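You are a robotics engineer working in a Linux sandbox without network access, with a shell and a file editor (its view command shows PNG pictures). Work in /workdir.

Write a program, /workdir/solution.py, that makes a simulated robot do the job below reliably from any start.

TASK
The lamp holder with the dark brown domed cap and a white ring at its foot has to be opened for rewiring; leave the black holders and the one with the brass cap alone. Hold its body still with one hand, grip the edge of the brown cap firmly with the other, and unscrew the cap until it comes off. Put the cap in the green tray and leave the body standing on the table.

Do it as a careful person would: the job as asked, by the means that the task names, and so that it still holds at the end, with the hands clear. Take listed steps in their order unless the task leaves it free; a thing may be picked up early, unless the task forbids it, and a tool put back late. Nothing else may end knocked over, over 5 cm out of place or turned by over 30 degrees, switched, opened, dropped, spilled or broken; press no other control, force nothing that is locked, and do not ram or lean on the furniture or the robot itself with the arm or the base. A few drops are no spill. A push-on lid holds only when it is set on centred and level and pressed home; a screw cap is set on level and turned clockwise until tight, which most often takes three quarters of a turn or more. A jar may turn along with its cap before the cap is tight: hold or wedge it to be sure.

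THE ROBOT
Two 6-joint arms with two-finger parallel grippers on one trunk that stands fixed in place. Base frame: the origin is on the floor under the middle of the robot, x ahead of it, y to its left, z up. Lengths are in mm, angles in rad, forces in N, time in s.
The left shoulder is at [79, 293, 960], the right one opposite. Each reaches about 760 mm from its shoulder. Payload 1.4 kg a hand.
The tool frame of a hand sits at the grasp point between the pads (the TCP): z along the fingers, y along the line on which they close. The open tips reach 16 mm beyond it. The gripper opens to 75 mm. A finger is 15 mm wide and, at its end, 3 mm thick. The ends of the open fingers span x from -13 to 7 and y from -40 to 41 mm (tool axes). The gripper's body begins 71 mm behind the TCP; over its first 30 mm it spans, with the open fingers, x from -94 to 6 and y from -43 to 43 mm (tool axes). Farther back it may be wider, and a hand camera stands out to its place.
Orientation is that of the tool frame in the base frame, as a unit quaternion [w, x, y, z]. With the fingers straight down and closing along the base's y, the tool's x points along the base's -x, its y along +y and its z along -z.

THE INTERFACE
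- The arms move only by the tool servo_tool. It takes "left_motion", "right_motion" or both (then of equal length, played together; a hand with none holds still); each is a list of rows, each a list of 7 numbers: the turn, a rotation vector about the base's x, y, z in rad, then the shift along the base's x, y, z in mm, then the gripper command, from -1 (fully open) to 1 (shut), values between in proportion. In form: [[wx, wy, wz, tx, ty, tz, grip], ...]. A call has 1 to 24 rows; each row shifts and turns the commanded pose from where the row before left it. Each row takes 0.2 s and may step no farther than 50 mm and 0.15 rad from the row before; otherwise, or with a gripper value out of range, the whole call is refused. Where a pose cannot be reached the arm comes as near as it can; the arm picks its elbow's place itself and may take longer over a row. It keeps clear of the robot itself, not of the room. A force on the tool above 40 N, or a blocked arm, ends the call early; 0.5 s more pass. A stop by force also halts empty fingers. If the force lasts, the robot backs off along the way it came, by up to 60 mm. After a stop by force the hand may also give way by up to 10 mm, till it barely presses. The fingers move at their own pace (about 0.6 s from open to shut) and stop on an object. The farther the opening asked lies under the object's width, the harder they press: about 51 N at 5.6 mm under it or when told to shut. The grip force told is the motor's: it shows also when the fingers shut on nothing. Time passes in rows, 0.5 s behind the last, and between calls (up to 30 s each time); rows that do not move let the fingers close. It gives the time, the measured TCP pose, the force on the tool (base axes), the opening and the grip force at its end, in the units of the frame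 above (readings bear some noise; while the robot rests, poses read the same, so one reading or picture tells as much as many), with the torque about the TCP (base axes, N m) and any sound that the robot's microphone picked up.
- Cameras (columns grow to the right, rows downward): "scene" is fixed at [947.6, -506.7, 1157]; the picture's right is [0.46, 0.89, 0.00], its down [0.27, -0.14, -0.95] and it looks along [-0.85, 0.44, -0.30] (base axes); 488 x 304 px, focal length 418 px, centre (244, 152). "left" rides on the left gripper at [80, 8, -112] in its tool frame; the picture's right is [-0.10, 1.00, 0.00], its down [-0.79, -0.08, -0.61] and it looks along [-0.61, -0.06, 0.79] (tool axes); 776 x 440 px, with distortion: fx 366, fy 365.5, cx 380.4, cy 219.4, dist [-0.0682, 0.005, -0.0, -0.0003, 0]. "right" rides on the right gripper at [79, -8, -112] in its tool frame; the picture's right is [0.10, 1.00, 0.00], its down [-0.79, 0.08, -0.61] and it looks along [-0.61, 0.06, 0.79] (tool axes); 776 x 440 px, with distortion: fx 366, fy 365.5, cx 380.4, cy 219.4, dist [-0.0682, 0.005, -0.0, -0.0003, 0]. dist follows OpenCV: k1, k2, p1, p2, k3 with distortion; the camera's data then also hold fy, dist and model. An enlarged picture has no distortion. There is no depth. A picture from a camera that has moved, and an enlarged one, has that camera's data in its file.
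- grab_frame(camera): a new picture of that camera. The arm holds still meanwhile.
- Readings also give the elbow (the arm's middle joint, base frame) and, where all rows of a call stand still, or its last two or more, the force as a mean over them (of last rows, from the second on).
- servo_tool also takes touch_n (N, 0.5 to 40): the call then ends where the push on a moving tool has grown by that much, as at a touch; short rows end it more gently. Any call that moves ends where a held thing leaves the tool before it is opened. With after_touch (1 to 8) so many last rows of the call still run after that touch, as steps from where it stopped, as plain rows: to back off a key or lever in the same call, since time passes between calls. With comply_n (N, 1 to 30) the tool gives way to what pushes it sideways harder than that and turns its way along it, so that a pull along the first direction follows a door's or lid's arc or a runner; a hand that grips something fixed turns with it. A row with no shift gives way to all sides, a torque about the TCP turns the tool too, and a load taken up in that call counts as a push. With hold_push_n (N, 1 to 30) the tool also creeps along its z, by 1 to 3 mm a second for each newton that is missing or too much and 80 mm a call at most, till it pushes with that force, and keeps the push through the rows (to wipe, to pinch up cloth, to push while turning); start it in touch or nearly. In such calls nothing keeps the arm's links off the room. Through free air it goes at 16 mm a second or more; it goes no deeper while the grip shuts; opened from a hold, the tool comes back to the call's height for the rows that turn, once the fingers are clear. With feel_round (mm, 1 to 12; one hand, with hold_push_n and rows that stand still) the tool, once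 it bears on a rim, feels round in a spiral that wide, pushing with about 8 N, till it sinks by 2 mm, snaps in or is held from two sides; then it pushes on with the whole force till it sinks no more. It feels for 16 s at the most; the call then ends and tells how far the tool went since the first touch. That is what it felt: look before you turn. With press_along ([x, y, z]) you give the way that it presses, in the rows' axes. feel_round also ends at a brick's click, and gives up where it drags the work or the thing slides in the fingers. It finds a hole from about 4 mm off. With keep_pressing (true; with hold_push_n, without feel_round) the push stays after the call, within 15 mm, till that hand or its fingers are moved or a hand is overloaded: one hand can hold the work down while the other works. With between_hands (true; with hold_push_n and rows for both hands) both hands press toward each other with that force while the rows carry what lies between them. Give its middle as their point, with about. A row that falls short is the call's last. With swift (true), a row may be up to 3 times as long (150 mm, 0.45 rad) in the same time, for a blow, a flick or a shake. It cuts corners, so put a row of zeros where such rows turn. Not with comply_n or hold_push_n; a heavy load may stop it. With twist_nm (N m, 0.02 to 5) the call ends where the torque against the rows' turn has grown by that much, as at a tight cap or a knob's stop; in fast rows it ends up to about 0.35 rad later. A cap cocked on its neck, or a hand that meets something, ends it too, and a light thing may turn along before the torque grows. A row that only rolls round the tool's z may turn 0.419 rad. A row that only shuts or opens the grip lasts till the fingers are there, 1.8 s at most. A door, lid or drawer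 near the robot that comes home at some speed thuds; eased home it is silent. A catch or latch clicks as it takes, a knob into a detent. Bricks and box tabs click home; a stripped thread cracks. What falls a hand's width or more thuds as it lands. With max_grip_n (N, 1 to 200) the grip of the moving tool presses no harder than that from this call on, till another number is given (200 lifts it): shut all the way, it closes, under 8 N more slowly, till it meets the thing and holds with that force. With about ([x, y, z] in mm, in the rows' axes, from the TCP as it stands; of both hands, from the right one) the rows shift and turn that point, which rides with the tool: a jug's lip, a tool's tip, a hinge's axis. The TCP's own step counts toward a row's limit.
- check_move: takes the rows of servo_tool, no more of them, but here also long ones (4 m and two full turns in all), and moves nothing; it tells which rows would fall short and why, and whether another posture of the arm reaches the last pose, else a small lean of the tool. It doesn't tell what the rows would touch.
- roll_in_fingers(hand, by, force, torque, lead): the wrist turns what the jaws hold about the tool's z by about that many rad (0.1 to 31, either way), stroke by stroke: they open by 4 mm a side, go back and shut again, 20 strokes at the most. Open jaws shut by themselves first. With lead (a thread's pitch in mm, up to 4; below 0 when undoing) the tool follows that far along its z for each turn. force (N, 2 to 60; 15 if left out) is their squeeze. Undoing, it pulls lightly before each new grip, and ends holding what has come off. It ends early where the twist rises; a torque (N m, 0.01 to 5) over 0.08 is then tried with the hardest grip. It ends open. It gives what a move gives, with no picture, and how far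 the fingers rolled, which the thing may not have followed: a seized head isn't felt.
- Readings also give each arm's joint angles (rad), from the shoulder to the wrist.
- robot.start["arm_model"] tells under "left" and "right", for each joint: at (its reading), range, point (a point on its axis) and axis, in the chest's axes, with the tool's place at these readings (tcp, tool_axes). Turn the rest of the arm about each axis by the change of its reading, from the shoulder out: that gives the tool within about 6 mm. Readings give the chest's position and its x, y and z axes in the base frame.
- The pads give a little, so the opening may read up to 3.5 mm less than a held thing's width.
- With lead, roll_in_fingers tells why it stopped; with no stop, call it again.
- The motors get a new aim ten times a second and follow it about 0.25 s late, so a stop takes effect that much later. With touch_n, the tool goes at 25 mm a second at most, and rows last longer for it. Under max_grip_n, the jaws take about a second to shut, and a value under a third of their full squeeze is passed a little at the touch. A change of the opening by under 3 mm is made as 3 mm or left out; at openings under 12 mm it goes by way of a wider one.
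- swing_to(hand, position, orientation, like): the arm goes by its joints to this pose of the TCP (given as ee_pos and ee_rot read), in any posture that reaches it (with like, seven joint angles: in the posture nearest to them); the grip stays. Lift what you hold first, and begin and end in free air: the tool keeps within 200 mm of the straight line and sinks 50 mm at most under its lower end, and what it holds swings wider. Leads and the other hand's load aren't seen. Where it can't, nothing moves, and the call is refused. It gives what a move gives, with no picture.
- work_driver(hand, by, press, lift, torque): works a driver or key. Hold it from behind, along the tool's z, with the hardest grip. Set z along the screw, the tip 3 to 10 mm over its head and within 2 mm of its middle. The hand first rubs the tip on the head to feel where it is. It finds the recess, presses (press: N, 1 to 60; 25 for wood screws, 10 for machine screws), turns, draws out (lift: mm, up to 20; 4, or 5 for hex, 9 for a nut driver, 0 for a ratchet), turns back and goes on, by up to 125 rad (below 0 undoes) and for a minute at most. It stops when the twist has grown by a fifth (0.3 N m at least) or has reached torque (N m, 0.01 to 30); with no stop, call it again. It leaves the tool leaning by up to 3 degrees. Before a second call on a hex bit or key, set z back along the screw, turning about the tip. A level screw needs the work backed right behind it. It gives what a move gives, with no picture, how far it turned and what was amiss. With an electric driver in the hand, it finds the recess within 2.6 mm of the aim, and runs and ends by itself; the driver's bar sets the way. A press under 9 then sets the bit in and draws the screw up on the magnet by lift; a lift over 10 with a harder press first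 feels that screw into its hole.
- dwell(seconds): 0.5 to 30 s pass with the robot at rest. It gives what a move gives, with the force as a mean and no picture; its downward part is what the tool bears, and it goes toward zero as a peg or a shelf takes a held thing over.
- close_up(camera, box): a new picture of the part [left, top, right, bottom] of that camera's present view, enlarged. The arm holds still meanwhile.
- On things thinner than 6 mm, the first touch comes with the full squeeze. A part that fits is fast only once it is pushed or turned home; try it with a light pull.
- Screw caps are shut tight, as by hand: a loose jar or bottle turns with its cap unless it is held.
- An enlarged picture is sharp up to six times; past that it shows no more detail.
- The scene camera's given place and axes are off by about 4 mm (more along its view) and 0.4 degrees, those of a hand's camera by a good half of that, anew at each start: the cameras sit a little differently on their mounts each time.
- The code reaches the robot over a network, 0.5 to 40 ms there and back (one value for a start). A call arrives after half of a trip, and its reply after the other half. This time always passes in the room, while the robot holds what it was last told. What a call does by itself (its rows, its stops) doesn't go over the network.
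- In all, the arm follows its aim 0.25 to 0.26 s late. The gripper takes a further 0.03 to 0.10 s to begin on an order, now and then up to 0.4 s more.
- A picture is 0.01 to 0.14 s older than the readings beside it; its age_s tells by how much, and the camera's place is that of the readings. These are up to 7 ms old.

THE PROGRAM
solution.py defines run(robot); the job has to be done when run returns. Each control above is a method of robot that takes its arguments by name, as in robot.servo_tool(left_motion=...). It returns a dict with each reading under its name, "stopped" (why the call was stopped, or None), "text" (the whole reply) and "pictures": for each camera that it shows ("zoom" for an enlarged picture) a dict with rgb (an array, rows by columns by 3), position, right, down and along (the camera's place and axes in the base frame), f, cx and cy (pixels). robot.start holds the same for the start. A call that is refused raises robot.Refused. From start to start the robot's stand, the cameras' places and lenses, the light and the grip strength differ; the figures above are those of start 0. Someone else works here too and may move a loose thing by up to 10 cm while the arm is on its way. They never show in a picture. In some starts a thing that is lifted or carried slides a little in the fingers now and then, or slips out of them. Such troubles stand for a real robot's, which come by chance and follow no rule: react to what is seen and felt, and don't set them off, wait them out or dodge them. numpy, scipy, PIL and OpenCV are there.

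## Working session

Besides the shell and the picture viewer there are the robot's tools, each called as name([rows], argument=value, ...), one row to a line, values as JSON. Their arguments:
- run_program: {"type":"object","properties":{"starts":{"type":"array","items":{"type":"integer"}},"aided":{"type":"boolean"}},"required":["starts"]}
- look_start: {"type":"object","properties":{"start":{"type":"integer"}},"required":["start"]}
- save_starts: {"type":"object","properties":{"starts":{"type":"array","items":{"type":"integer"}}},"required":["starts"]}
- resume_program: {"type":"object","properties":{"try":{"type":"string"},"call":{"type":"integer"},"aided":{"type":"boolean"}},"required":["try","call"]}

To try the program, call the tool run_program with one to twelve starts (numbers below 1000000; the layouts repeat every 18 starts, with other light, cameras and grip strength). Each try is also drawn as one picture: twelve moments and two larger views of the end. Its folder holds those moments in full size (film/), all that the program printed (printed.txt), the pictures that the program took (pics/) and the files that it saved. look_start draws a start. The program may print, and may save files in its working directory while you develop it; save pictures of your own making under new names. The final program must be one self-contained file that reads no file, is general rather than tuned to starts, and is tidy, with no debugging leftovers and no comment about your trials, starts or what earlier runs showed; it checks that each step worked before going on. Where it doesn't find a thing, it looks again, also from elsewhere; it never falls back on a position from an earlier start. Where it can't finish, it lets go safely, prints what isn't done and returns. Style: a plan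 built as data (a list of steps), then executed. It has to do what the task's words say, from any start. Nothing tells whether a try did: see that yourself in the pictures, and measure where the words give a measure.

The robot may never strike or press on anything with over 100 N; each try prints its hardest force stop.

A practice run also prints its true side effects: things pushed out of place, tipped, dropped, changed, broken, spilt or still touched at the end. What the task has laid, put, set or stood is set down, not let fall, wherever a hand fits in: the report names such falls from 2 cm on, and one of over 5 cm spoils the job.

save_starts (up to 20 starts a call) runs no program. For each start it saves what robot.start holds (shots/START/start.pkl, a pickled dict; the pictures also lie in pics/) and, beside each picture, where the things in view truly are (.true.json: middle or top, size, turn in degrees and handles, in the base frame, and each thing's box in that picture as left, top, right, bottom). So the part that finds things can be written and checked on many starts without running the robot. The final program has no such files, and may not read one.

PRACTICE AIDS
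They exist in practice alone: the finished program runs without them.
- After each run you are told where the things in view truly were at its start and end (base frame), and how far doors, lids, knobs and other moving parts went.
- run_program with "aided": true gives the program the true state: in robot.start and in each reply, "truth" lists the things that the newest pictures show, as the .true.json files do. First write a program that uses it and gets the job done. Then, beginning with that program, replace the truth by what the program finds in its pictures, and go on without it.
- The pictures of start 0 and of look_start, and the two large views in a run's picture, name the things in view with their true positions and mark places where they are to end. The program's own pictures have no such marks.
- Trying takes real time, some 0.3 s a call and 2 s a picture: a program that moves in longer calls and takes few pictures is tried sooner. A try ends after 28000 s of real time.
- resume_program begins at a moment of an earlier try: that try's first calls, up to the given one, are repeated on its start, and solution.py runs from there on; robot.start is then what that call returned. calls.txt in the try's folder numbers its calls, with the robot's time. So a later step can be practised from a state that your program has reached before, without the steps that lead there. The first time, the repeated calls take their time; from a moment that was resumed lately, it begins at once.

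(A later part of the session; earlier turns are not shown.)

View /workdir/pics/a.png

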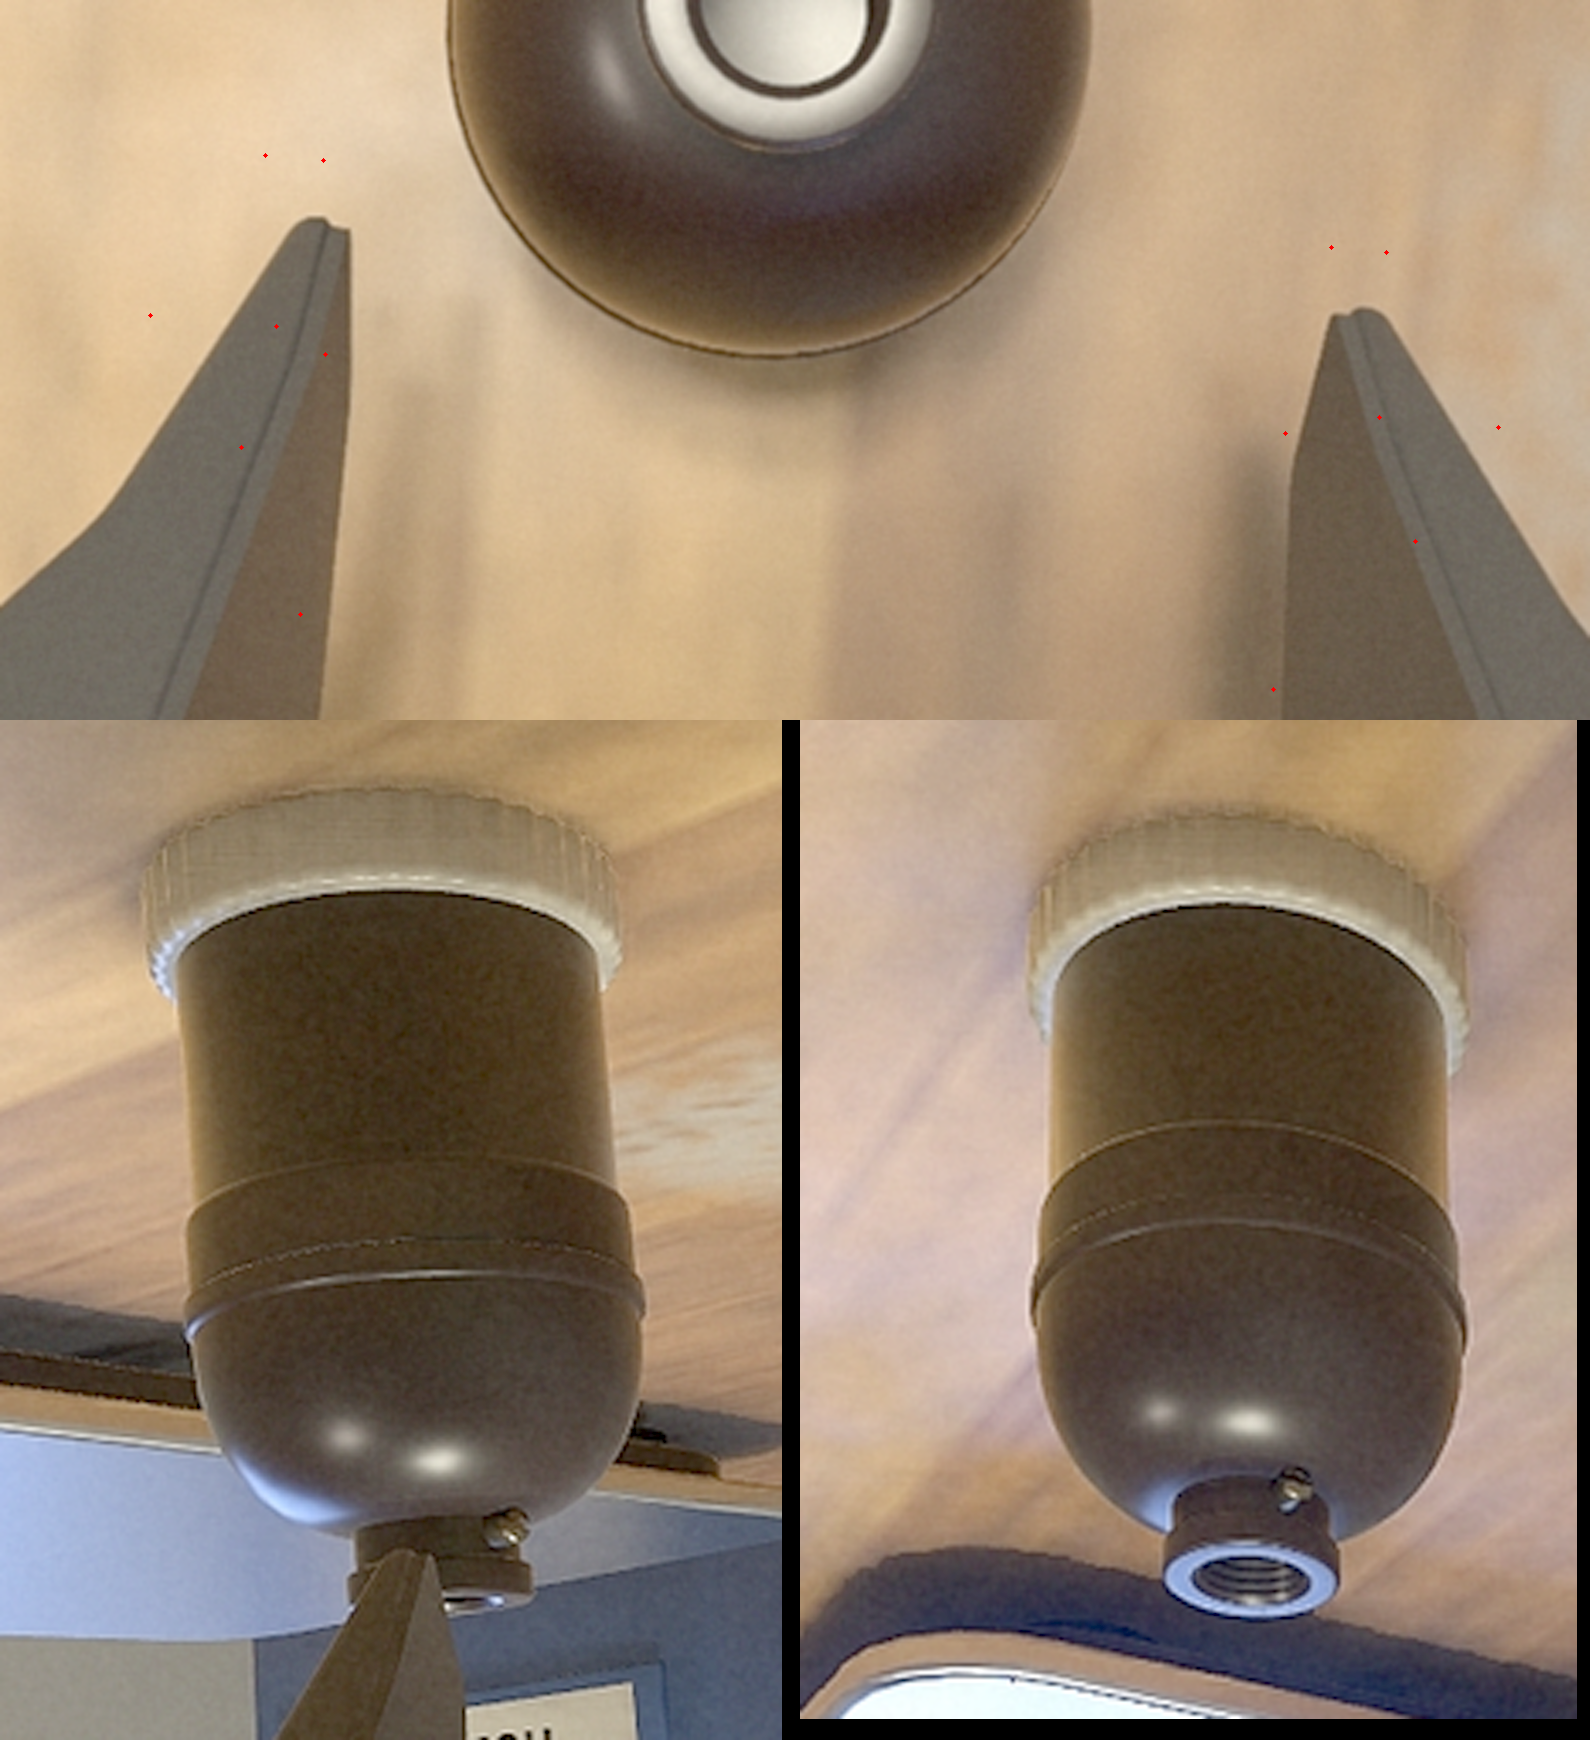

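```bash
cd /workdir; cat > vis.py <<'E'
import cv2
import numpy as np
from scipy.spatial.transform import Rotation

UP = np.array([0.0, 0.0, 1.0])

# Outline of the holder as (radius, height) from its foot to its top.
PROFILE = np.array([
    (18.0, 0.0), (18.0, 6.6), (16.3, 7.0), (16.3, 26.5), (16.9, 26.6), (16.9, 33.0),
    (17.3, 33.1), (17.3, 35.0), (16.9, 35.3), (16.7, 38.0), (16.0, 41.0), (14.7, 44.0),
    (12.6, 46.8), (9.6, 49.2), (6.0, 50.6), (6.0, 53.5), (6.8, 53.6), (6.8, 57.0)])
# Circles that show as edges: radius, height, +1 where the side toward the foot is brighter.
CREASES = ((16.3, 7.0, 1), (4.4, 57.0, 0), (6.8, 57.0, 0))


def unit(v):
    v = np.asarray(v, float)
    return v / np.maximum(np.linalg.norm(v, axis=-1, keepdims=True), 1e-9)


def turn(rotvec):
    return Rotation.from_rotvec(rotvec).as_matrix()


class View:
    """A picture together with the geometry of its camera."""

    def __init__(self, picture, shift=(0, 0, 0)):
        self.rgb = np.asarray(picture["rgb"])
        self.height, self.width = self.rgb.shape[:2]
        self.position = np.asarray(picture["position"], float) + shift
        u, _, vt = np.linalg.svd(np.array([picture[k] for k in ("right", "down", "along")], float))
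        self.axes = u @ vt
        self.focal = np.array([picture["f"], picture.get("fy") or picture["f"]], float)
        self.centre = np.array([picture["cx"], picture["cy"]], float)
        dist = picture.get("dist")
        self.k1, self.k2 = (0.0, 0.0) if dist is None else dist[:2]
        self.tone = cv2.GaussianBlur(np.log(self.rgb.astype(np.float32) + 25), (0, 0), 0.7)

    def project(self, points):
        local = (np.asarray(points, float) - self.position) @ self.axes.T
        xy = local[..., :2] / np.maximum(local[..., 2:], 1e-3)
        r2 = np.minimum((xy ** 2).sum(-1, keepdims=True), 3.0)
        return xy * (1 + self.k1 * r2 + self.k2 * r2 ** 2) * self.focal + self.centre

    def ray(self, pixels):
        seen = (np.asarray(pixels, float) - self.centre) / self.focal
        xy = seen
        for _ in range(6):
            r2 = (xy ** 2).sum(-1, keepdims=True)
            xy = seen / (1 + self.k1 * r2 + self.k2 * r2 ** 2)
        return unit(np.concatenate([xy, np.ones_like(xy[..., :1])], -1) @ self.axes)

    def inside(self, pixels, margin=2):
        return ((pixels > margin) & (pixels < (self.width - margin, self.height - margin))).all(-1)

    def scale(self, point):
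        """Pixels per mm at a point."""
        return self.focal[0] / max((point - self.position) @ self.axes[2], 1.0)

    def sample(self, pixels, image=None):
        image = self.tone if image is None else image
        flat = np.asarray(pixels, np.float32).reshape(-1, 2) - 0.5
        count = len(flat)
        flat = np.resize(flat, (-(-count // 1024) * 1024, 2)).reshape(-1, 1024, 2)
        values = cv2.remap(image, flat, None, cv2.INTER_LINEAR, borderMode=cv2.BORDER_REPLICATE)
        return values.reshape(-1, *image.shape[2:])[:count].reshape(*pixels.shape[:-1], *image.shape[2:])


def holder_outline(eye, foot, axis, profile=None):
    """Visible edges of the holder: points, the way out across each, and the sign of the step."""
    profile = PROFILE if profile is None else profile
    towards = eye - foot
    eye_z = towards @ axis
    radial = towards - eye_z * axis
    eye_r = max(np.linalg.norm(radial), 1e-3)
    e1 = unit(radial + 1e-6 * np.cross(axis, (1, 0.3, 0)))
    frame = np.array([e1, np.cross(axis, e1), axis])
    step = np.diff(profile, axis=0)
    slope = np.arctan2(-step[:, 0], step[:, 1])
    rows = []
    for k, (r, z) in enumerate(profile):
        low = slope[k - 1] if k else -np.pi / 2
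        high = slope[k] if k < len(slope) else np.pi / 2
        if high > low:
            phi = np.linspace(-np.pi, np.pi, max(12, int(r * 6)), endpoint=False)
            lean = np.arctan((eye_r * np.cos(phi) - r) / (z - eye_z + 1e-6))
            keep = (lean >= low) & (lean <= high)
            rows += [(r, z, a, b, int(z > 7)) for a, b in zip(phi[keep], lean[keep])]
        length = np.linalg.norm(step[k]) if k < len(slope) else 0
        if length > 1.5:
            count = int(length / 1.1)
            for r1, z1 in profile[k] + np.outer((np.arange(count) + 0.5) / count, step[k]):
                c = (r1 + np.tan(high) * (z1 - eye_z)) / eye_r
                if abs(c) < 1:
                    rows += [(r1, z1, s * np.arccos(c), high, int(z1 > 7)) for s in (1, -1)]
    for r, z, sign in CREASES:
        for phi in np.linspace(-np.pi, np.pi, int(r * 6), endpoint=False):
            lean = np.arctan((eye_r * np.cos(phi) - r) / (z - eye_z + 1e-6))
            if z < 50 and eye_r * np.cos(phi) > r + 0.25 * eye_r:
                rows.append((r, z, phi, lean, 2 * sign))
            elif z > 50 and eye_z - z > 0.3 * eye_r:
                rows.append((r, z, phi, lean, 0))
    r, z, phi, lean, kind = np.array(rows).T
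    points = np.stack([r * np.cos(phi), r * np.sin(phi), z], -1)
    across = np.stack([np.cos(lean) * np.cos(phi), np.cos(lean) * np.sin(phi), np.sin(lean)], -1)
    way = unit((eye_r, 0, eye_z) - points)
    path = points[:, None] + way[:, None] * np.arange(1.0, 70, 1.0)[:, None]
    solid = np.interp(path[..., 2], profile[:, 1], profile[:, 0], left=0, right=0)
    seen = (np.hypot(path[..., 0], path[..., 1]) > solid - 0.12).all(1)
    return foot + points[seen] @ frame, across[seen] @ frame, kind[seen]


def find_edges(view, pixels, normals, signs, reach):
    """Offset along each normal of the best edge within reach, and its strength."""
    steps = np.arange(-np.ceil(reach) - 1, np.ceil(reach) + 1.1, 0.5)
    along = np.stack([-normals[:, 1], normals[:, 0]], -1)
    line = pixels[:, None] + normals[:, None] * steps[:, None]
    tone = np.mean([view.sample(line + along[:, None] * s) for s in (-2.0, -1.0, 0.0, 1.0, 2.0)], 0)
    change = tone[:, 4:] - tone[:, :-4]
    steps = steps[2:-2]
    strength = np.sqrt((change ** 2).mean(-1))
    strength = np.where(change.mean(-1) * signs[:, None] < 0, 0.35 * strength, strength)
    peak = np.zeros_like(strength, bool)
    peak[:, 1:-1] = (strength[:, 1:-1] >= strength[:, :-2]) & (strength[:, 1:-1] >= strength[:, 2:])
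    merit = np.where(peak, np.sqrt(strength) * np.exp(-0.5 * (steps / (0.8 * reach)) ** 2), 0)
    best = merit.argmax(1).clip(1, len(steps) - 2)
    rows = np.arange(len(pixels))
    a, b, c = (strength[rows, best + k] for k in (-1, 0, 1))
    fine = 0.25 * (a - c) / np.minimum(a - 2 * b + c, -1e-6)
    return steps[best] + fine.clip(-0.3, 0.3), np.where(merit[rows, best] > 0, b, 0)


def image_normals(view, points, across):
    pixels = view.project(points)
    tangent = np.cross(across, points - view.position)
    along = unit(view.project(points + 0.1 * unit(tangent)) - pixels)
    normals = np.stack([-along[:, 1], along[:, 0]], -1)
    outward = ((view.project(points + 0.1 * across) - pixels) * normals).sum(-1, keepdims=True)
    return pixels, normals * np.sign(outward)


def fit_edges(view, outline, pivot, motions, prior, reaches):
    """Moves an outline onto the picture's edges.

    outline(x) gives points, directions and signs for the parameters x; motions holds the shift
    and the turn about pivot of each parameter; prior is (start, mean, sigma).
    Returns the parameters, their standard errors and the share of the outline that was found.
    """
    x, mean, sigma = (np.array(v, float) for v in prior)
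    scale = view.scale(pivot)
    for reach in reaches:
        points, across, signs = outline(x)
        pixels, normals = image_normals(view, points, across)
        usable = view.inside(pixels, 4)
        if usable.sum() < 15:
            return x, sigma, 0.0
        points, pixels, normals, signs = points[usable], pixels[usable], normals[usable], signs[usable]
        offsets, strength = find_edges(view, pixels, normals, signs, max(reach * scale, 1.6))
        moved = points + 0.01 * (motions[:, None, :3] + np.cross(motions[:, None, 3:], points - pivot))
        jacobian = ((view.project(moved) - pixels) * normals).sum(-1).T / 0.01
        trust = np.clip((strength - 0.02) / 0.2, 0, 1)
        noise = max(0.3 * reach * scale, 0.55)
        delta = np.zeros_like(x)
        for _ in range(5):
            residual = offsets - jacobian @ delta
            weight = trust / (1 + (residual / noise) ** 2) ** 2 / (2.5 * noise) ** 2
            information = (jacobian.T * weight) @ jacobian + np.diag(sigma ** -2)
            delta = np.linalg.solve(information, (jacobian.T * weight) @ offsets + (mean - x) / sigma ** 2)
        x = x + delta
    found = (np.abs(residual) < 2 * noise) & (strength > 0.05)
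    fit_edges.last = pixels, normals, offsets, found, points, residual / scale
    return x, np.sqrt(np.diag(np.linalg.inv(information))), found.mean()


def search_outline(view, points, across, signs, shifts):
    """The one of these shifts that lays an outline best onto the picture's edges."""
    pixels, normals = image_normals(view, points, across)
    middle = points.mean(0)
    gap = max(1.0 * view.scale(middle), 1.2)
    soft = cv2.GaussianBlur(view.tone.mean(-1), (0, 0), 0.6 * gap)
    placed = view.project(points + shifts[:, None])
    change = view.sample(placed + gap * normals, soft) - view.sample(placed - gap * normals, soft)
    merit = np.where(signs != 0, change * signs, 0.5 * np.abs(change)).clip(-0.15, 0.45)
    score = (merit * view.inside(placed)).mean(1)
    return shifts[score.argmax()], score.max()


def fit_holder(view, foot, axis, spread, lean_spread, hidden=None, profile=None):
    """Foot and axis of the holder near a guess, the standard errors, and the share of outline found."""
    sideways = unit(np.cross(axis, (1, 0, 0)))
    leans = np.array([sideways, np.cross(axis, sideways)])
    middle = foot + 30 * axis

    def pose(x):
        new_axis = turn(x[3:] @ leans) @ axis
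        return middle + x[:3] - 30 * new_axis, new_axis

    def outline(x, masked=True):
        points, across, kind = holder_outline(view.position, *pose(x), profile)
        across[kind == 2] *= -np.sign(across[kind == 2] @ axis)[:, None]
        keep = ~hidden(points) if hidden and masked else np.ones(len(points), bool)
        return points[keep], across[keep], np.minimum(kind[keep], 1)

    x = np.zeros(5)
    if spread > 2:
        sight = unit(middle - view.position)
        right = unit(np.cross(view.axes[1], sight))
        basis = np.array([right, np.cross(sight, right), sight])
        for span, pitch, depth in ((spread, 1.5, np.linspace(-1, 1, 5) * min(spread, 24)),
                                   (2.0, 0.7, np.linspace(-8, 8, 7))):
            side = np.arange(-span, span + 0.1, pitch)
            shifts = np.stack(np.meshgrid(side, side, depth), -1).reshape(-1, 3) @ basis
            x[:3] += search_outline(view, *(v[::2] for v in outline(x, span < 3)), shifts)[0]
    motions = np.block([[np.eye(3), np.zeros((3, 3))], [np.zeros((2, 3)), leans]])
    sigma = [spread] * 3 + [lean_spread] * 2
    x, error, share = fit_edges(view, outline, middle + x[:3], motions, (x, np.zeros(5), sigma),
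                                (2.0, 1.5, 1.0, 0.7, 0.5, 0.4))
    return (*pose(x), error, share)
E
cat > dbg.py <<'E'
import pickle,cv2,numpy as np,json
import vis
from scipy.spatial.transform import Rotation as Rot
np.set_printoptions(precision=2,suppress=True,linewidth=170)
def pose(st,h):
    q=st[h+'_ee_rot']; return np.array(st[h+'_ee_pos']),Rot.from_quat([*q[1:],q[0]]).as_matrix()
def load(p):
    c=json.load(open(p+'.json')); c['rgb']=cv2.imread(p+'.png')[:,:,::-1].copy(); return c
def overlay(v,last,size=480,label=''):
    px,n,off,found=last[:4]
    c=(px.min(0)+px.max(0))/2; r=(px.max(0)-px.min(0)).max()*0.6; s=size/2/r
    M=np.array([[s,0,size/2-s*c[0]+s/2-.5],[0,s,size/2-s*c[1]+s/2-.5]])
    im=cv2.warpAffine(v.rgb[:,:,::-1].copy(),M,(size,size),flags=cv2.INTER_CUBIC)
    im=(255*(im/255.)**0.7).astype(np.uint8)
    for p,f in zip(px,found):
        q=(p-c)*s+size/2; cv2.circle(im,(int(q[0]),int(q[1])),1,(0,255,0) if f else (0,0,255),-1)
    cv2.putText(im,label,(4,18),0,0.55,(0,255,255),2)
    return im
def tile(T,cols=4,out='pics/a.png'):
    T=list(T)
    while len(T)%cols: T.append(T[0]*0)
    cv2.imwrite(out,np.vstack([np.hstack(T[i:i+cols]) for i in range(0,len(T),cols)]))
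E
cat > t6.py <<'E'
from dbg import *
import time
L=pickle.load(open('runs/006_start1/log.pkl','rb'))
pics=[load('runs/002_start1/pics/001_zoom'),load('runs/002_start1/pics/002_zoom')]+[L[i]['pic'] for i in (1,3,5,7,9,12,15,10)]
T=[];res=[]
for k,p in enumerate(pics):
    v=vis.View(p); t=time.time()
    f,a,e,sh=vis.fit_holder(v,np.array([420,-90,760.]),vis.UP,30,0.06)
    f,a,e,sh=vis.fit_holder(v,f,a,2,0.06)
    print(k,f,np.degrees(a[:2]),e[:3],np.degrees(e[3:]),round(sh,2),round(time.time()-t,2))
    T.append(overlay(v,vis.fit_edges.last,label=str(k)))
tile(T)
E
python3 t6.py
```

```text
0 [411.71 -87.3  754.77] [-0.12  0.35] [0.73 0.14 0.39] [0.41 0.17] 0.65 0.4
1 [423.04 -92.72 765.46] [-1.54  1.51] [0.3  0.07 0.51] [0.2  0.14] 0.74 0.27
2 [421.96 -90.77 757.36] [-1.23  0.55] [0.05 0.05 0.29] [0.18 0.15] 0.83 0.19
3 [421.33 -90.27 756.1 ] [-1.64  1.18] [0.05 0.04 0.24] [0.17 0.16] 0.84 0.18
4 [419.18 -88.44 756.15] [-0.03  1.47] [0.05 0.04 0.23] [0.16 0.16] 0.79 0.19
5 [ 428.03 -111.03  782.51] [-3.5   1.41] [0.19 0.36 0.23] [0.24 0.41] 0.66 0.25
6 [ 421.29 -109.34  785.59] [-2.93  1.74] [0.3  0.29 0.14] [0.42 0.39] 0.64 0.22
7 [ 415.84 -107.85  787.37] [-3.8   3.89] [0.45 0.23 0.1 ] [0.48 0.3 ] 0.76 0.18
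8 [ 425.97 -112.03  784.37] [-4.07  3.66] [0.39 0.12 0.1 ] [0.53 0.24] 0.81 0.18
9 [412.03 -87.26 755.38] [0.81 0.54] [1.45 0.29 0.81] [0.97 0.36] 0.79 0.35
```

View /workdir/pics/a.png

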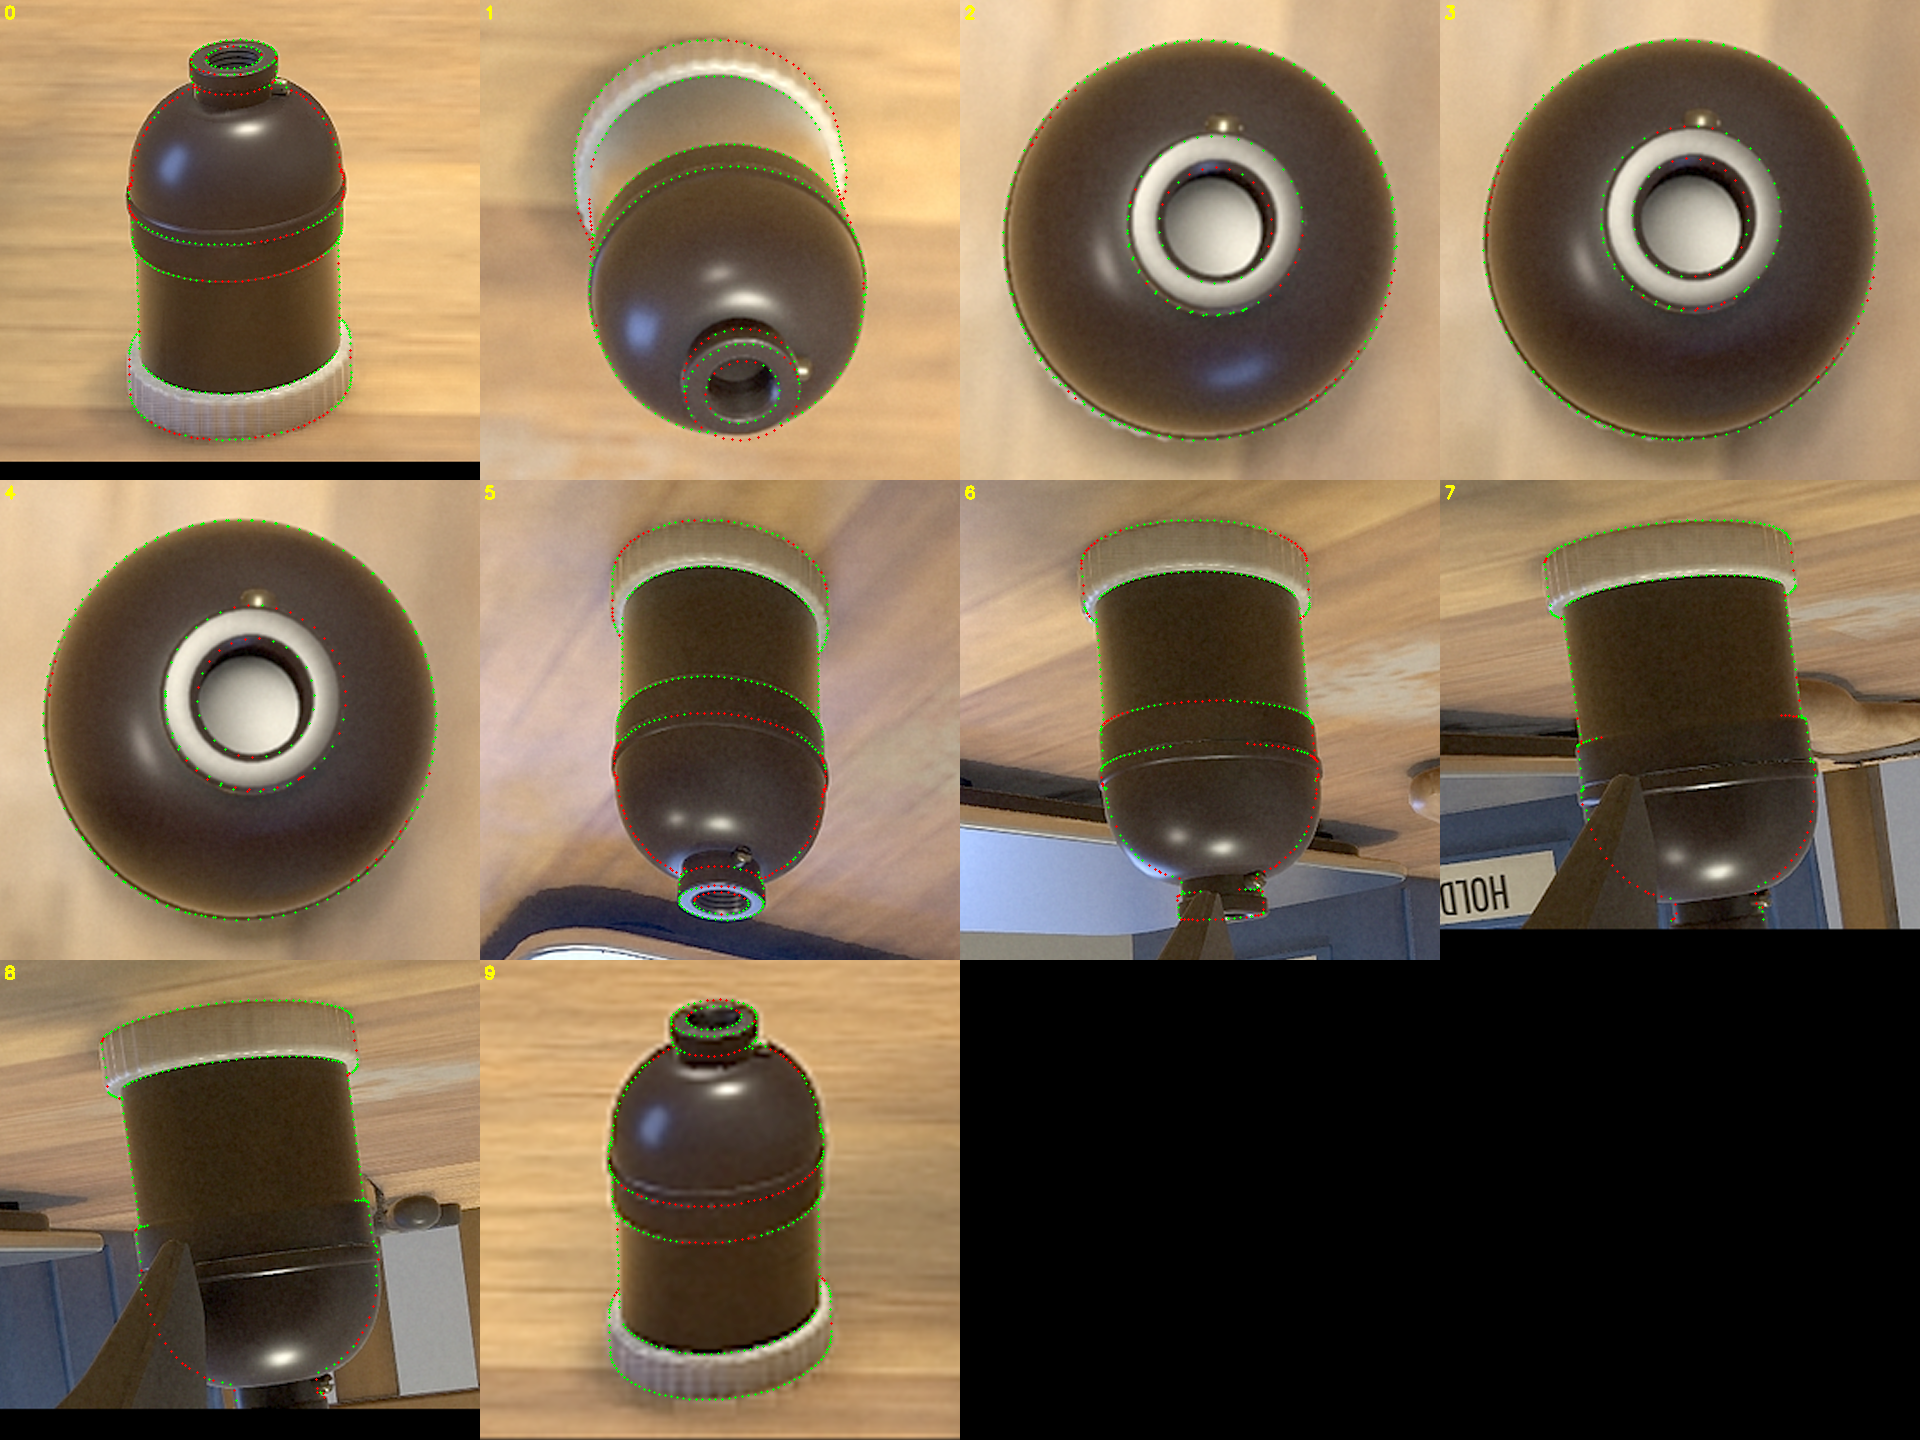

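```bash
cd /workdir; cat > t7.py <<'E'
from dbg import *
L=pickle.load(open('runs/006_start1/log.pkl','rb'))
pics=[load('runs/002_start1/pics/001_zoom'),load('runs/002_start1/pics/002_zoom')]+[L[i]['pic'] for i in (1,3,5,7,9,12,15)]
V=[vis.View(p) for p in pics]
names='rr hr hj rb zc rc zb0 rbd zb1 d0 d1 d2 d3 d4 d5 zn0 rn zf rf rh'.split()
th=np.array([18,6.6,7,16.3,26.5,16.9,33,17.3,35,16.9,16.8,16.3,15.2,13.2,10.4,51.2,6,53.5,6.8,4.4])
def build(t):
    rr,hr,hj,rb,zc,rc,zb0,rbd,zb1,d0,d1,d2,d3,d4,d5,zn0,rn,zf,rf,rh=t
    vis.PROFILE=np.array([(rr,0),(rr,hr),(rb,hj),(rb,zc),(rc,zc+.1),(rc,zb0),(rbd,zb0+.1),(rbd,zb1),(d0,zb1+.3),(d1,38),(d2,41),(d3,44),(d4,47),(d5,49.4),(rn,zn0),(rn,zf),(rf,zf+.1),(rf,57)])
    vis.CREASES=((rb,hj,1),(rh,57,0),(rf,57,0))
build(th)
P=[vis.fit_holder(v,np.array([420,-90,760.]),vis.UP,30,0.06)[:2] for v in V]
def allpts(t):
    build(t); return np.vstack([vis.PROFILE,[vis.CREASES[1][:2]]])
for it in range(7):
    base=allpts(th); D=np.array([(allpts(th+np.eye(len(th))[k]*1e-3)-base)/1e-3 for k in range(len(th))]); build(th)
    A=[];b=[];W=[]
    for i,v in enumerate(V):
        f,a,e,sh=vis.fit_holder(v,*P[i],2,0.06); P[i]=(f,a)
        pts,ac,kind=vis.holder_outline(v.position,f,a)
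        ac0=ac.copy(); ac[kind==2]*=-np.sign(ac[kind==2]@a)[:,None]
        px,n=vis.image_normals(v,pts,ac); ok=v.inside(px,4); pts,px,n,kind=pts[ok],px[ok],n[ok],kind[ok]
        sc=v.scale(f+30*a)
        off,st=vis.find_edges(v,px,n,np.minimum(kind,1),0.7*sc)
        z=(pts-f)@a; rv=pts-f-np.outer(z,a); r=np.linalg.norm(rv,axis=1); rv/=r[:,None]
        # locate on profile
        seg=[]
        for rr,zz in zip(r,z):
            q=np.array([rr,zz]); d=np.diff(base[:-1],axis=0); t=(((q-base[:-2])*d).sum(1)/(d*d).sum(1)).clip(0,1)
            dist=np.linalg.norm(base[:-2]+t[:,None]*d-q,axis=1); k=dist.argmin()
            seg.append(D[:,-1] if dist[k]>0.5 else D[:,k]*(1-t[k])+D[:,k+1]*t[k])
        seg=np.array(seg)
        mv=seg[:,:,:1]*rv[:,None]+seg[:,:,1:]*a
        J=((v.project(pts[:,None]+0.01*mv)-px[:,None])*n[:,None]).sum(-1)/0.01
        mot=np.eye(6)[:5]; mm=mot[:,None,:3]+np.cross(mot[:,None,3:],pts-f)
        Jp=((v.project(pts+0.01*mm)-px)*n).sum(-1).T/0.01
        M=np.zeros((len(pts),5*len(V))); M[:,5*i:5*i+5]=Jp
        A.append(np.hstack([J,M])/sc); b.append(off/sc); W.append(np.clip((st-.02)/.2,0,1))
    A=np.vstack(A);b=np.concatenate(b);W=np.concatenate(W); x=np.zeros(A.shape[1])
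    for k in range(6):
        w=W/(1+((b-A@x)/0.25)**2)**2
        x=np.linalg.solve((A.T*w)@A+np.diag([1.0]*len(th)+[1e-4]*5*len(V)),(A.T*w)@b)
    th+=x[:len(th)]; th[1]=min(th[1],th[2]-.1); print(it,dict(zip(names,th.round(2).tolist())))
build(th); T=[]
for k,v in enumerate(V):
    f,a,e,sh=vis.fit_holder(v,*P[k],2,0.06); print(k,f,np.degrees(a[:2]),round(sh,2)); T.append(overlay(v,vis.fit_edges.last,label=str(k)))
print(vis.PROFILE.round(2).tolist())
tile(T[:2]+T[3:])
E
python3 t7.py
```

```text
0 {'rr': 18.13, 'hr': 6.6, 'hj': 6.86, 'rb': 16.37, 'zc': 26.85, 'rc': 17.1, 'zb0': 33.23, 'rbd': 17.63, 'zb1': 35.26, 'd0': 16.91, 'd1': 17.28, 'd2': 16.7, 'd3': 15.62, 'd4': 13.67, 'd5': 10.87, 'zn0': 51.29, 'rn': 5.99, 'zf': 53.63, 'rf': 6.92, 'rh': 4.56}
1 {'rr': 18.06, 'hr': 6.71, 'hj': 6.87, 'rb': 16.36, 'zc': 26.87, 'rc': 17.12, 'zb0': 33.22, 'rbd': 17.65, 'zb1': 35.47, 'd0': 16.78, 'd1': 17.44, 'd2': 16.8, 'd3': 15.69, 'd4': 13.81, 'd5': 11.12, 'zn0': 51.31, 'rn': 5.92, 'zf': 53.58, 'rf': 6.9, 'rh': 4.67}
2 {'rr': 17.99, 'hr': 6.79, 'hj': 6.89, 'rb': 16.33, 'zc': 26.86, 'rc': 17.11, 'zb0': 33.22, 'rbd': 17.67, 'zb1': 35.46, 'd0': 16.68, 'd1': 17.5, 'd2': 16.73, 'd3': 15.66, 'd4': 13.78, 'd5': 11.1, 'zn0': 51.39, 'rn': 6.0, 'zf': 53.49, 'rf': 6.8, 'rh': 4.81}
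3 {'rr': 17.95, 'hr': 6.8, 'hj': 6.9, 'rb': 16.32, 'zc': 26.86, 'rc': 17.1, 'zb0': 33.23, 'rbd': 17.67, 'zb1': 35.48, 'd0': 16.64, 'd1': 17.52, 'd2': 16.68, 'd3': 15.65, 'd4': 13.77, 'd5': 11.09, 'zn0': 51.43, 'rn': 6.0, 'zf': 53.53, 'rf': 6.78, 'rh': 4.83}
4 {'rr': 17.9, 'hr': 6.81, 'hj': 6.91, 'rb': 16.32, 'zc': 26.87, 'rc': 17.1, 'zb0': 33.24, 'rbd': 17.67, 'zb1': 35.43, 'd0': 16.63, 'd1': 17.51, 'd2': 16.68, 'd3': 15.65, 'd4': 13.76, 'd5': 11.08, 'zn0': 51.55, 'rn': 6.05, 'zf': 53.56, 'rf': 6.78, 'rh': 4.83}
5 {'rr': 17.87, 'hr': 6.82, 'hj': 6.92, 'rb': 16.31, 'zc': 26.88, 'rc': 17.09, 'zb0': 33.24, 'rbd': 17.67, 'zb1': 35.4, 'd0': 16.62, 'd1': 17.51, 'd2': 16.67, 'd3': 15.65, 'd4': 13.77, 'd5': 11.08, 'zn0': 51.61, 'rn': 6.14, 'zf': 53.58, 'rf': 6.78, 'rh': 4.83}
6 {'rr': 17.84, 'hr': 6.83, 'hj': 6.93, 'rb': 16.31, 'zc': 26.88, 'rc': 17.09, 'zb0': 33.25, 'rbd': 17.67, 'zb1': 35.39, 'd0': 16.62, 'd1': 17.51, 'd2': 16.67, 'd3': 15.65, 'd4': 13.77, 'd5': 11.09, 'zn0': 51.6, 'rn': 6.23, 'zf': 53.59, 'rf': 6.78, 'rh': 4.83}
0 [411.57 -87.29 754.71] [-0.23  0.24] 0.8
1 [426.52 -91.92 757.73] [-0.17  1.67] 0.77
2 [421.84 -91.71 752.03] [-0.64  2.18] 0.9
3 [420.94 -90.79 751.22] [-0.68  2.16] 0.95
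4 [419.65 -88.93 751.37] [-0.61  2.3 ] 0.97
5 [ 428.15 -111.25  782.68] [-3.91  2.22] 0.83
6 [ 421.12 -109.51  786.08] [-3.81  3.34] 0.78
7 [ 416.3  -108.03  787.14] [-3.26  3.48] 0.83
8 [ 426.41 -112.18  784.02] [-3.09  3.44] 0.79
[[17.84, 0.0], [17.84, 6.83], [16.31, 6.93], [16.31, 26.88], [17.09, 26.98], [17.09, 33.25], [17.67, 33.35], [17.67, 35.39], [16.62, 35.69], [17.51, 38.0], [16.67, 41.0], [15.65, 44.0], [13.77, 47.0], [11.09, 49.4], [6.23, 51.6], [6.23, 53.59], [6.78, 53.69], [6.78, 57.0]]
```

View /workdir/pics/a.png

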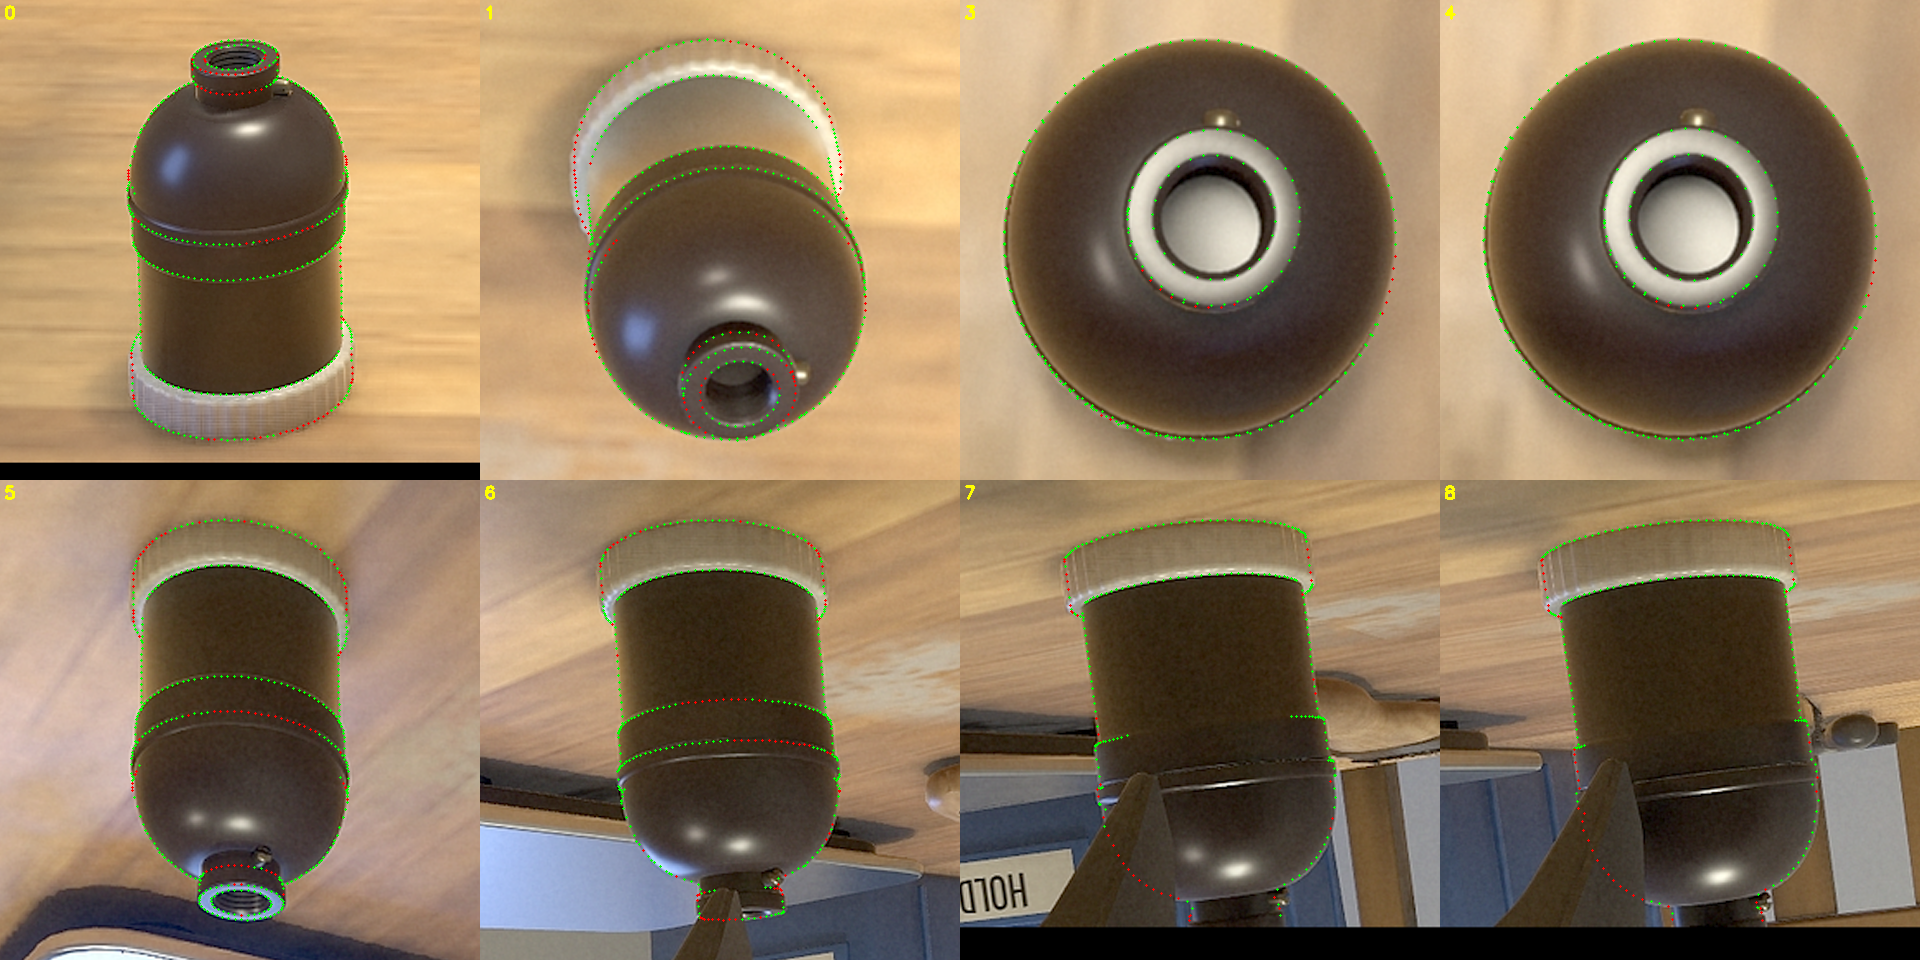

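```bash
cd /workdir; python3 - <<'E'
s=open('vis.py').read()
a=s.index('PROFILE = np.array([');b=s.index('# Circles')
s=s[:a]+'''PROFILE = np.array([
    (18.0, 0.0), (18.0, 6.7), (16.3, 6.9), (16.3, 26.9), (17.1, 27.0), (17.1, 33.2),
    (17.65, 33.3), (17.65, 35.4), (17.15, 35.7), (17.1, 38.0), (16.7, 41.0), (15.65, 44.0),
    (13.8, 47.0), (11.1, 49.4), (6.1, 51.4), (6.1, 53.5), (6.8, 53.6), (6.8, 57.0)])
'''+s[b:]
s=s.replace("((16.3, 7.0, 1), (4.4, 57.0, 0), (6.8, 57.0, 0))","((16.3, 6.9, 1), (4.8, 57.0, 0), (6.8, 57.0, 0))")
open('vis.py','w').write(s)
E
cat > t8.py <<'E'
from dbg import *
from skimage import measure
E
cat > t8.py <<'E'
from dbg import *
L=pickle.load(open('runs/006_start1/log.pkl','rb'))
e=L[4]; p,R=pose(e['st'],'right'); w=e['st']['right_opening']/2
for e in (L[4],L[5]):
  v=vis.View(e['pic']); C=(v.position-p)@R
  g=cv2.resize(v.rgb[...,0].astype(np.float32),None,fx=6,fy=6,interpolation=cv2.INTER_CUBIC)
  m=(cv2.GaussianBlur(g,(0,0),2)<125).astype(np.uint8)
  cs=cv2.findContours(m,cv2.RETR_LIST,cv2.CHAIN_APPROX_NONE)[0]
  pts=np.vstack([c[:,0] for c in cs if len(c)>1500 and c[:,0,1].max()>6*400])/6+1/12
  d=v.ray(pts)@R
  ang=np.degrees(np.arctan2(-d[:,0],d[:,2])); lat=d[:,1]/np.hypot(d[:,0],d[:,2])
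  print(C, 'tip angle',ang[np.abs(lat)<.5].min())
  for a in list(np.arange(30,38,.5))+list(range(38,56,2)):
    k=(np.abs(ang-a)<0.04)&(np.abs(lat)<.8); l=np.sort(lat[k])
    if len(l)<4: continue
    groups=[x.mean() for x in np.split(l,np.where(np.diff(l)>.008)[0]+1)]
    if len(groups)!=4: print(a,np.array(groups)); continue
    dist=2*w/(groups[2]-groups[1]); u=np.array([-np.sin(np.radians(a)),np.cos(np.radians(a))])
    P=C[[0,2]]+dist*u
    do=(C[0]-5.2)/-u[0]
    print(a,'inner xz',P,'ymid %.2f'%(C[1]+dist*(groups[2]+groups[1])/2),' outer z %.1f th %.2f ymid %.2f'%(C[2]+do*u[1],do*(groups[3]-groups[0])/2-w,C[1]+do*(groups[3]+groups[0])/2))
E
python3 t8.py
```

```text
[  79.37   -8.16 -111.08] tip angle 30.83949422808305
31.0 [-0.13  0.25  0.26]
31.5 inner xz [ 1.04 16.74] ymid 1.11  outer z 10.0 th 2.13 ymid 0.98
32.0 inner xz [-0.51 16.75] ymid 1.11  outer z 7.6 th 2.59 ymid 1.00
32.5 inner xz [-2.06 16.74] ymid 1.10  outer z 5.3 th 2.98 ymid 0.99
33.0 inner xz [-3.71 16.85] ymid 1.09  outer z 3.1 th 3.41 ymid 1.00
33.5 inner xz [-5.42 17.02] ymid 1.06  outer z 1.0 th 3.75 ymid 1.00
34.0 inner xz [-7.31 17.42] ymid 1.00  outer z -1.1 th 4.12 ymid 1.01
34.5 inner xz [-9.16 17.74] ymid 0.89  outer z -3.2 th 4.49 ymid 1.00
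35.0 inner xz [-13.99  22.25] ymid 0.24  outer z -5.2 th 4.87 ymid 1.03
35.5 inner xz [-15.81  22.35] ymid 0.05  outer z -7.1 th 5.22 ymid 1.01
36.0 inner xz [-17.43  22.15] ymid -0.18  outer z -9.0 th 5.56 ymid 1.03
36.5 inner xz [-18.86  21.67] ymid -0.19  outer z -10.8 th 5.92 ymid 1.03
37.0 inner xz [-20.29  21.17] ymid -0.21  outer z -12.7 th 6.31 ymid 1.10
37.5 inner xz [-21.85  20.83] ymid -0.32  outer z -14.4 th 6.87 ymid 1.09
38 inner xz [-23.03  19.99] ymid -0.29  outer z -16.1 th 7.59 ymid 1.10
40 inner xz [-27.62  16.43] ymid -0.17  outer z -22.7 th 10.35 ymid 1.15
42 inner xz [-32.71  13.4 ] ymid -0.23  outer z -28.7 th 12.89 ymid 1.09
44 inner xz [-35.49   7.86] ymid -0.29  outer z -34.3 th 15.27 ymid 1.15
46 inner xz [-38.59   2.83] ymid -0.30  outer z -39.5 th 17.48 ymid 1.18
48 [-0.37 -0.11  0.06  0.1   0.21  0.56]
50 [-0.4  -0.1   0.05  0.14  0.21  0.59]
52 [-0.42 -0.09  0.01  0.15  0.18  0.19  0.63]
54 [-0.43 -0.08  0.65]
[  79.37   -8.16 -111.08] tip angle 30.81013325347258
31.0 inner xz [ 3.78 14.73] ymid 1.07  outer z 12.4 th 1.82 ymid 0.97
31.5 inner xz [ 0.67 17.34] ymid 1.22  outer z 10.0 th 2.33 ymid 0.95
32.0 inner xz [-0.9  17.38] ymid 1.21  outer z 7.6 th 2.75 ymid 0.96
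32.5 inner xz [-2.53 17.49] ymid 1.21  outer z 5.3 th 3.15 ymid 0.96
33.0 inner xz [-4.13 17.5 ] ymid 1.21  outer z 3.1 th 3.55 ymid 0.96
33.5 inner xz [-5.74 17.51] ymid 1.20  outer z 1.0 th 3.94 ymid 0.99
34.0 [-0.16 -0.11  0.21  0.23  0.3 ]
34.5 inner xz [-15.53  27.  ] ymid -0.14  outer z -3.2 th 4.66 ymid 0.98
35.0 inner xz [-16.75  26.2 ] ymid -0.18  outer z -5.2 th 5.03 ymid 0.98
35.5 inner xz [-18.73  26.45] ymid -0.37  outer z -7.1 th 5.37 ymid 0.99
36.0 inner xz [-19.95  25.62] ymid -0.39  outer z -9.0 th 5.72 ymid 1.01
36.5 inner xz [-21.75  25.58] ymid -0.53  outer z -10.8 th 6.05 ymid 1.01
37.0 inner xz [-22.95  24.7 ] ymid -0.58  outer z -12.7 th 6.45 ymid 1.03
37.5 inner xz [-24.18  23.86] ymid -0.63  outer z -14.4 th 7.04 ymid 1.05
38 inner xz [-26.35  24.24] ymid -0.82  outer z -16.1 th 7.74 ymid 1.05
40 [-0.24 -0.11 -0.09]
```

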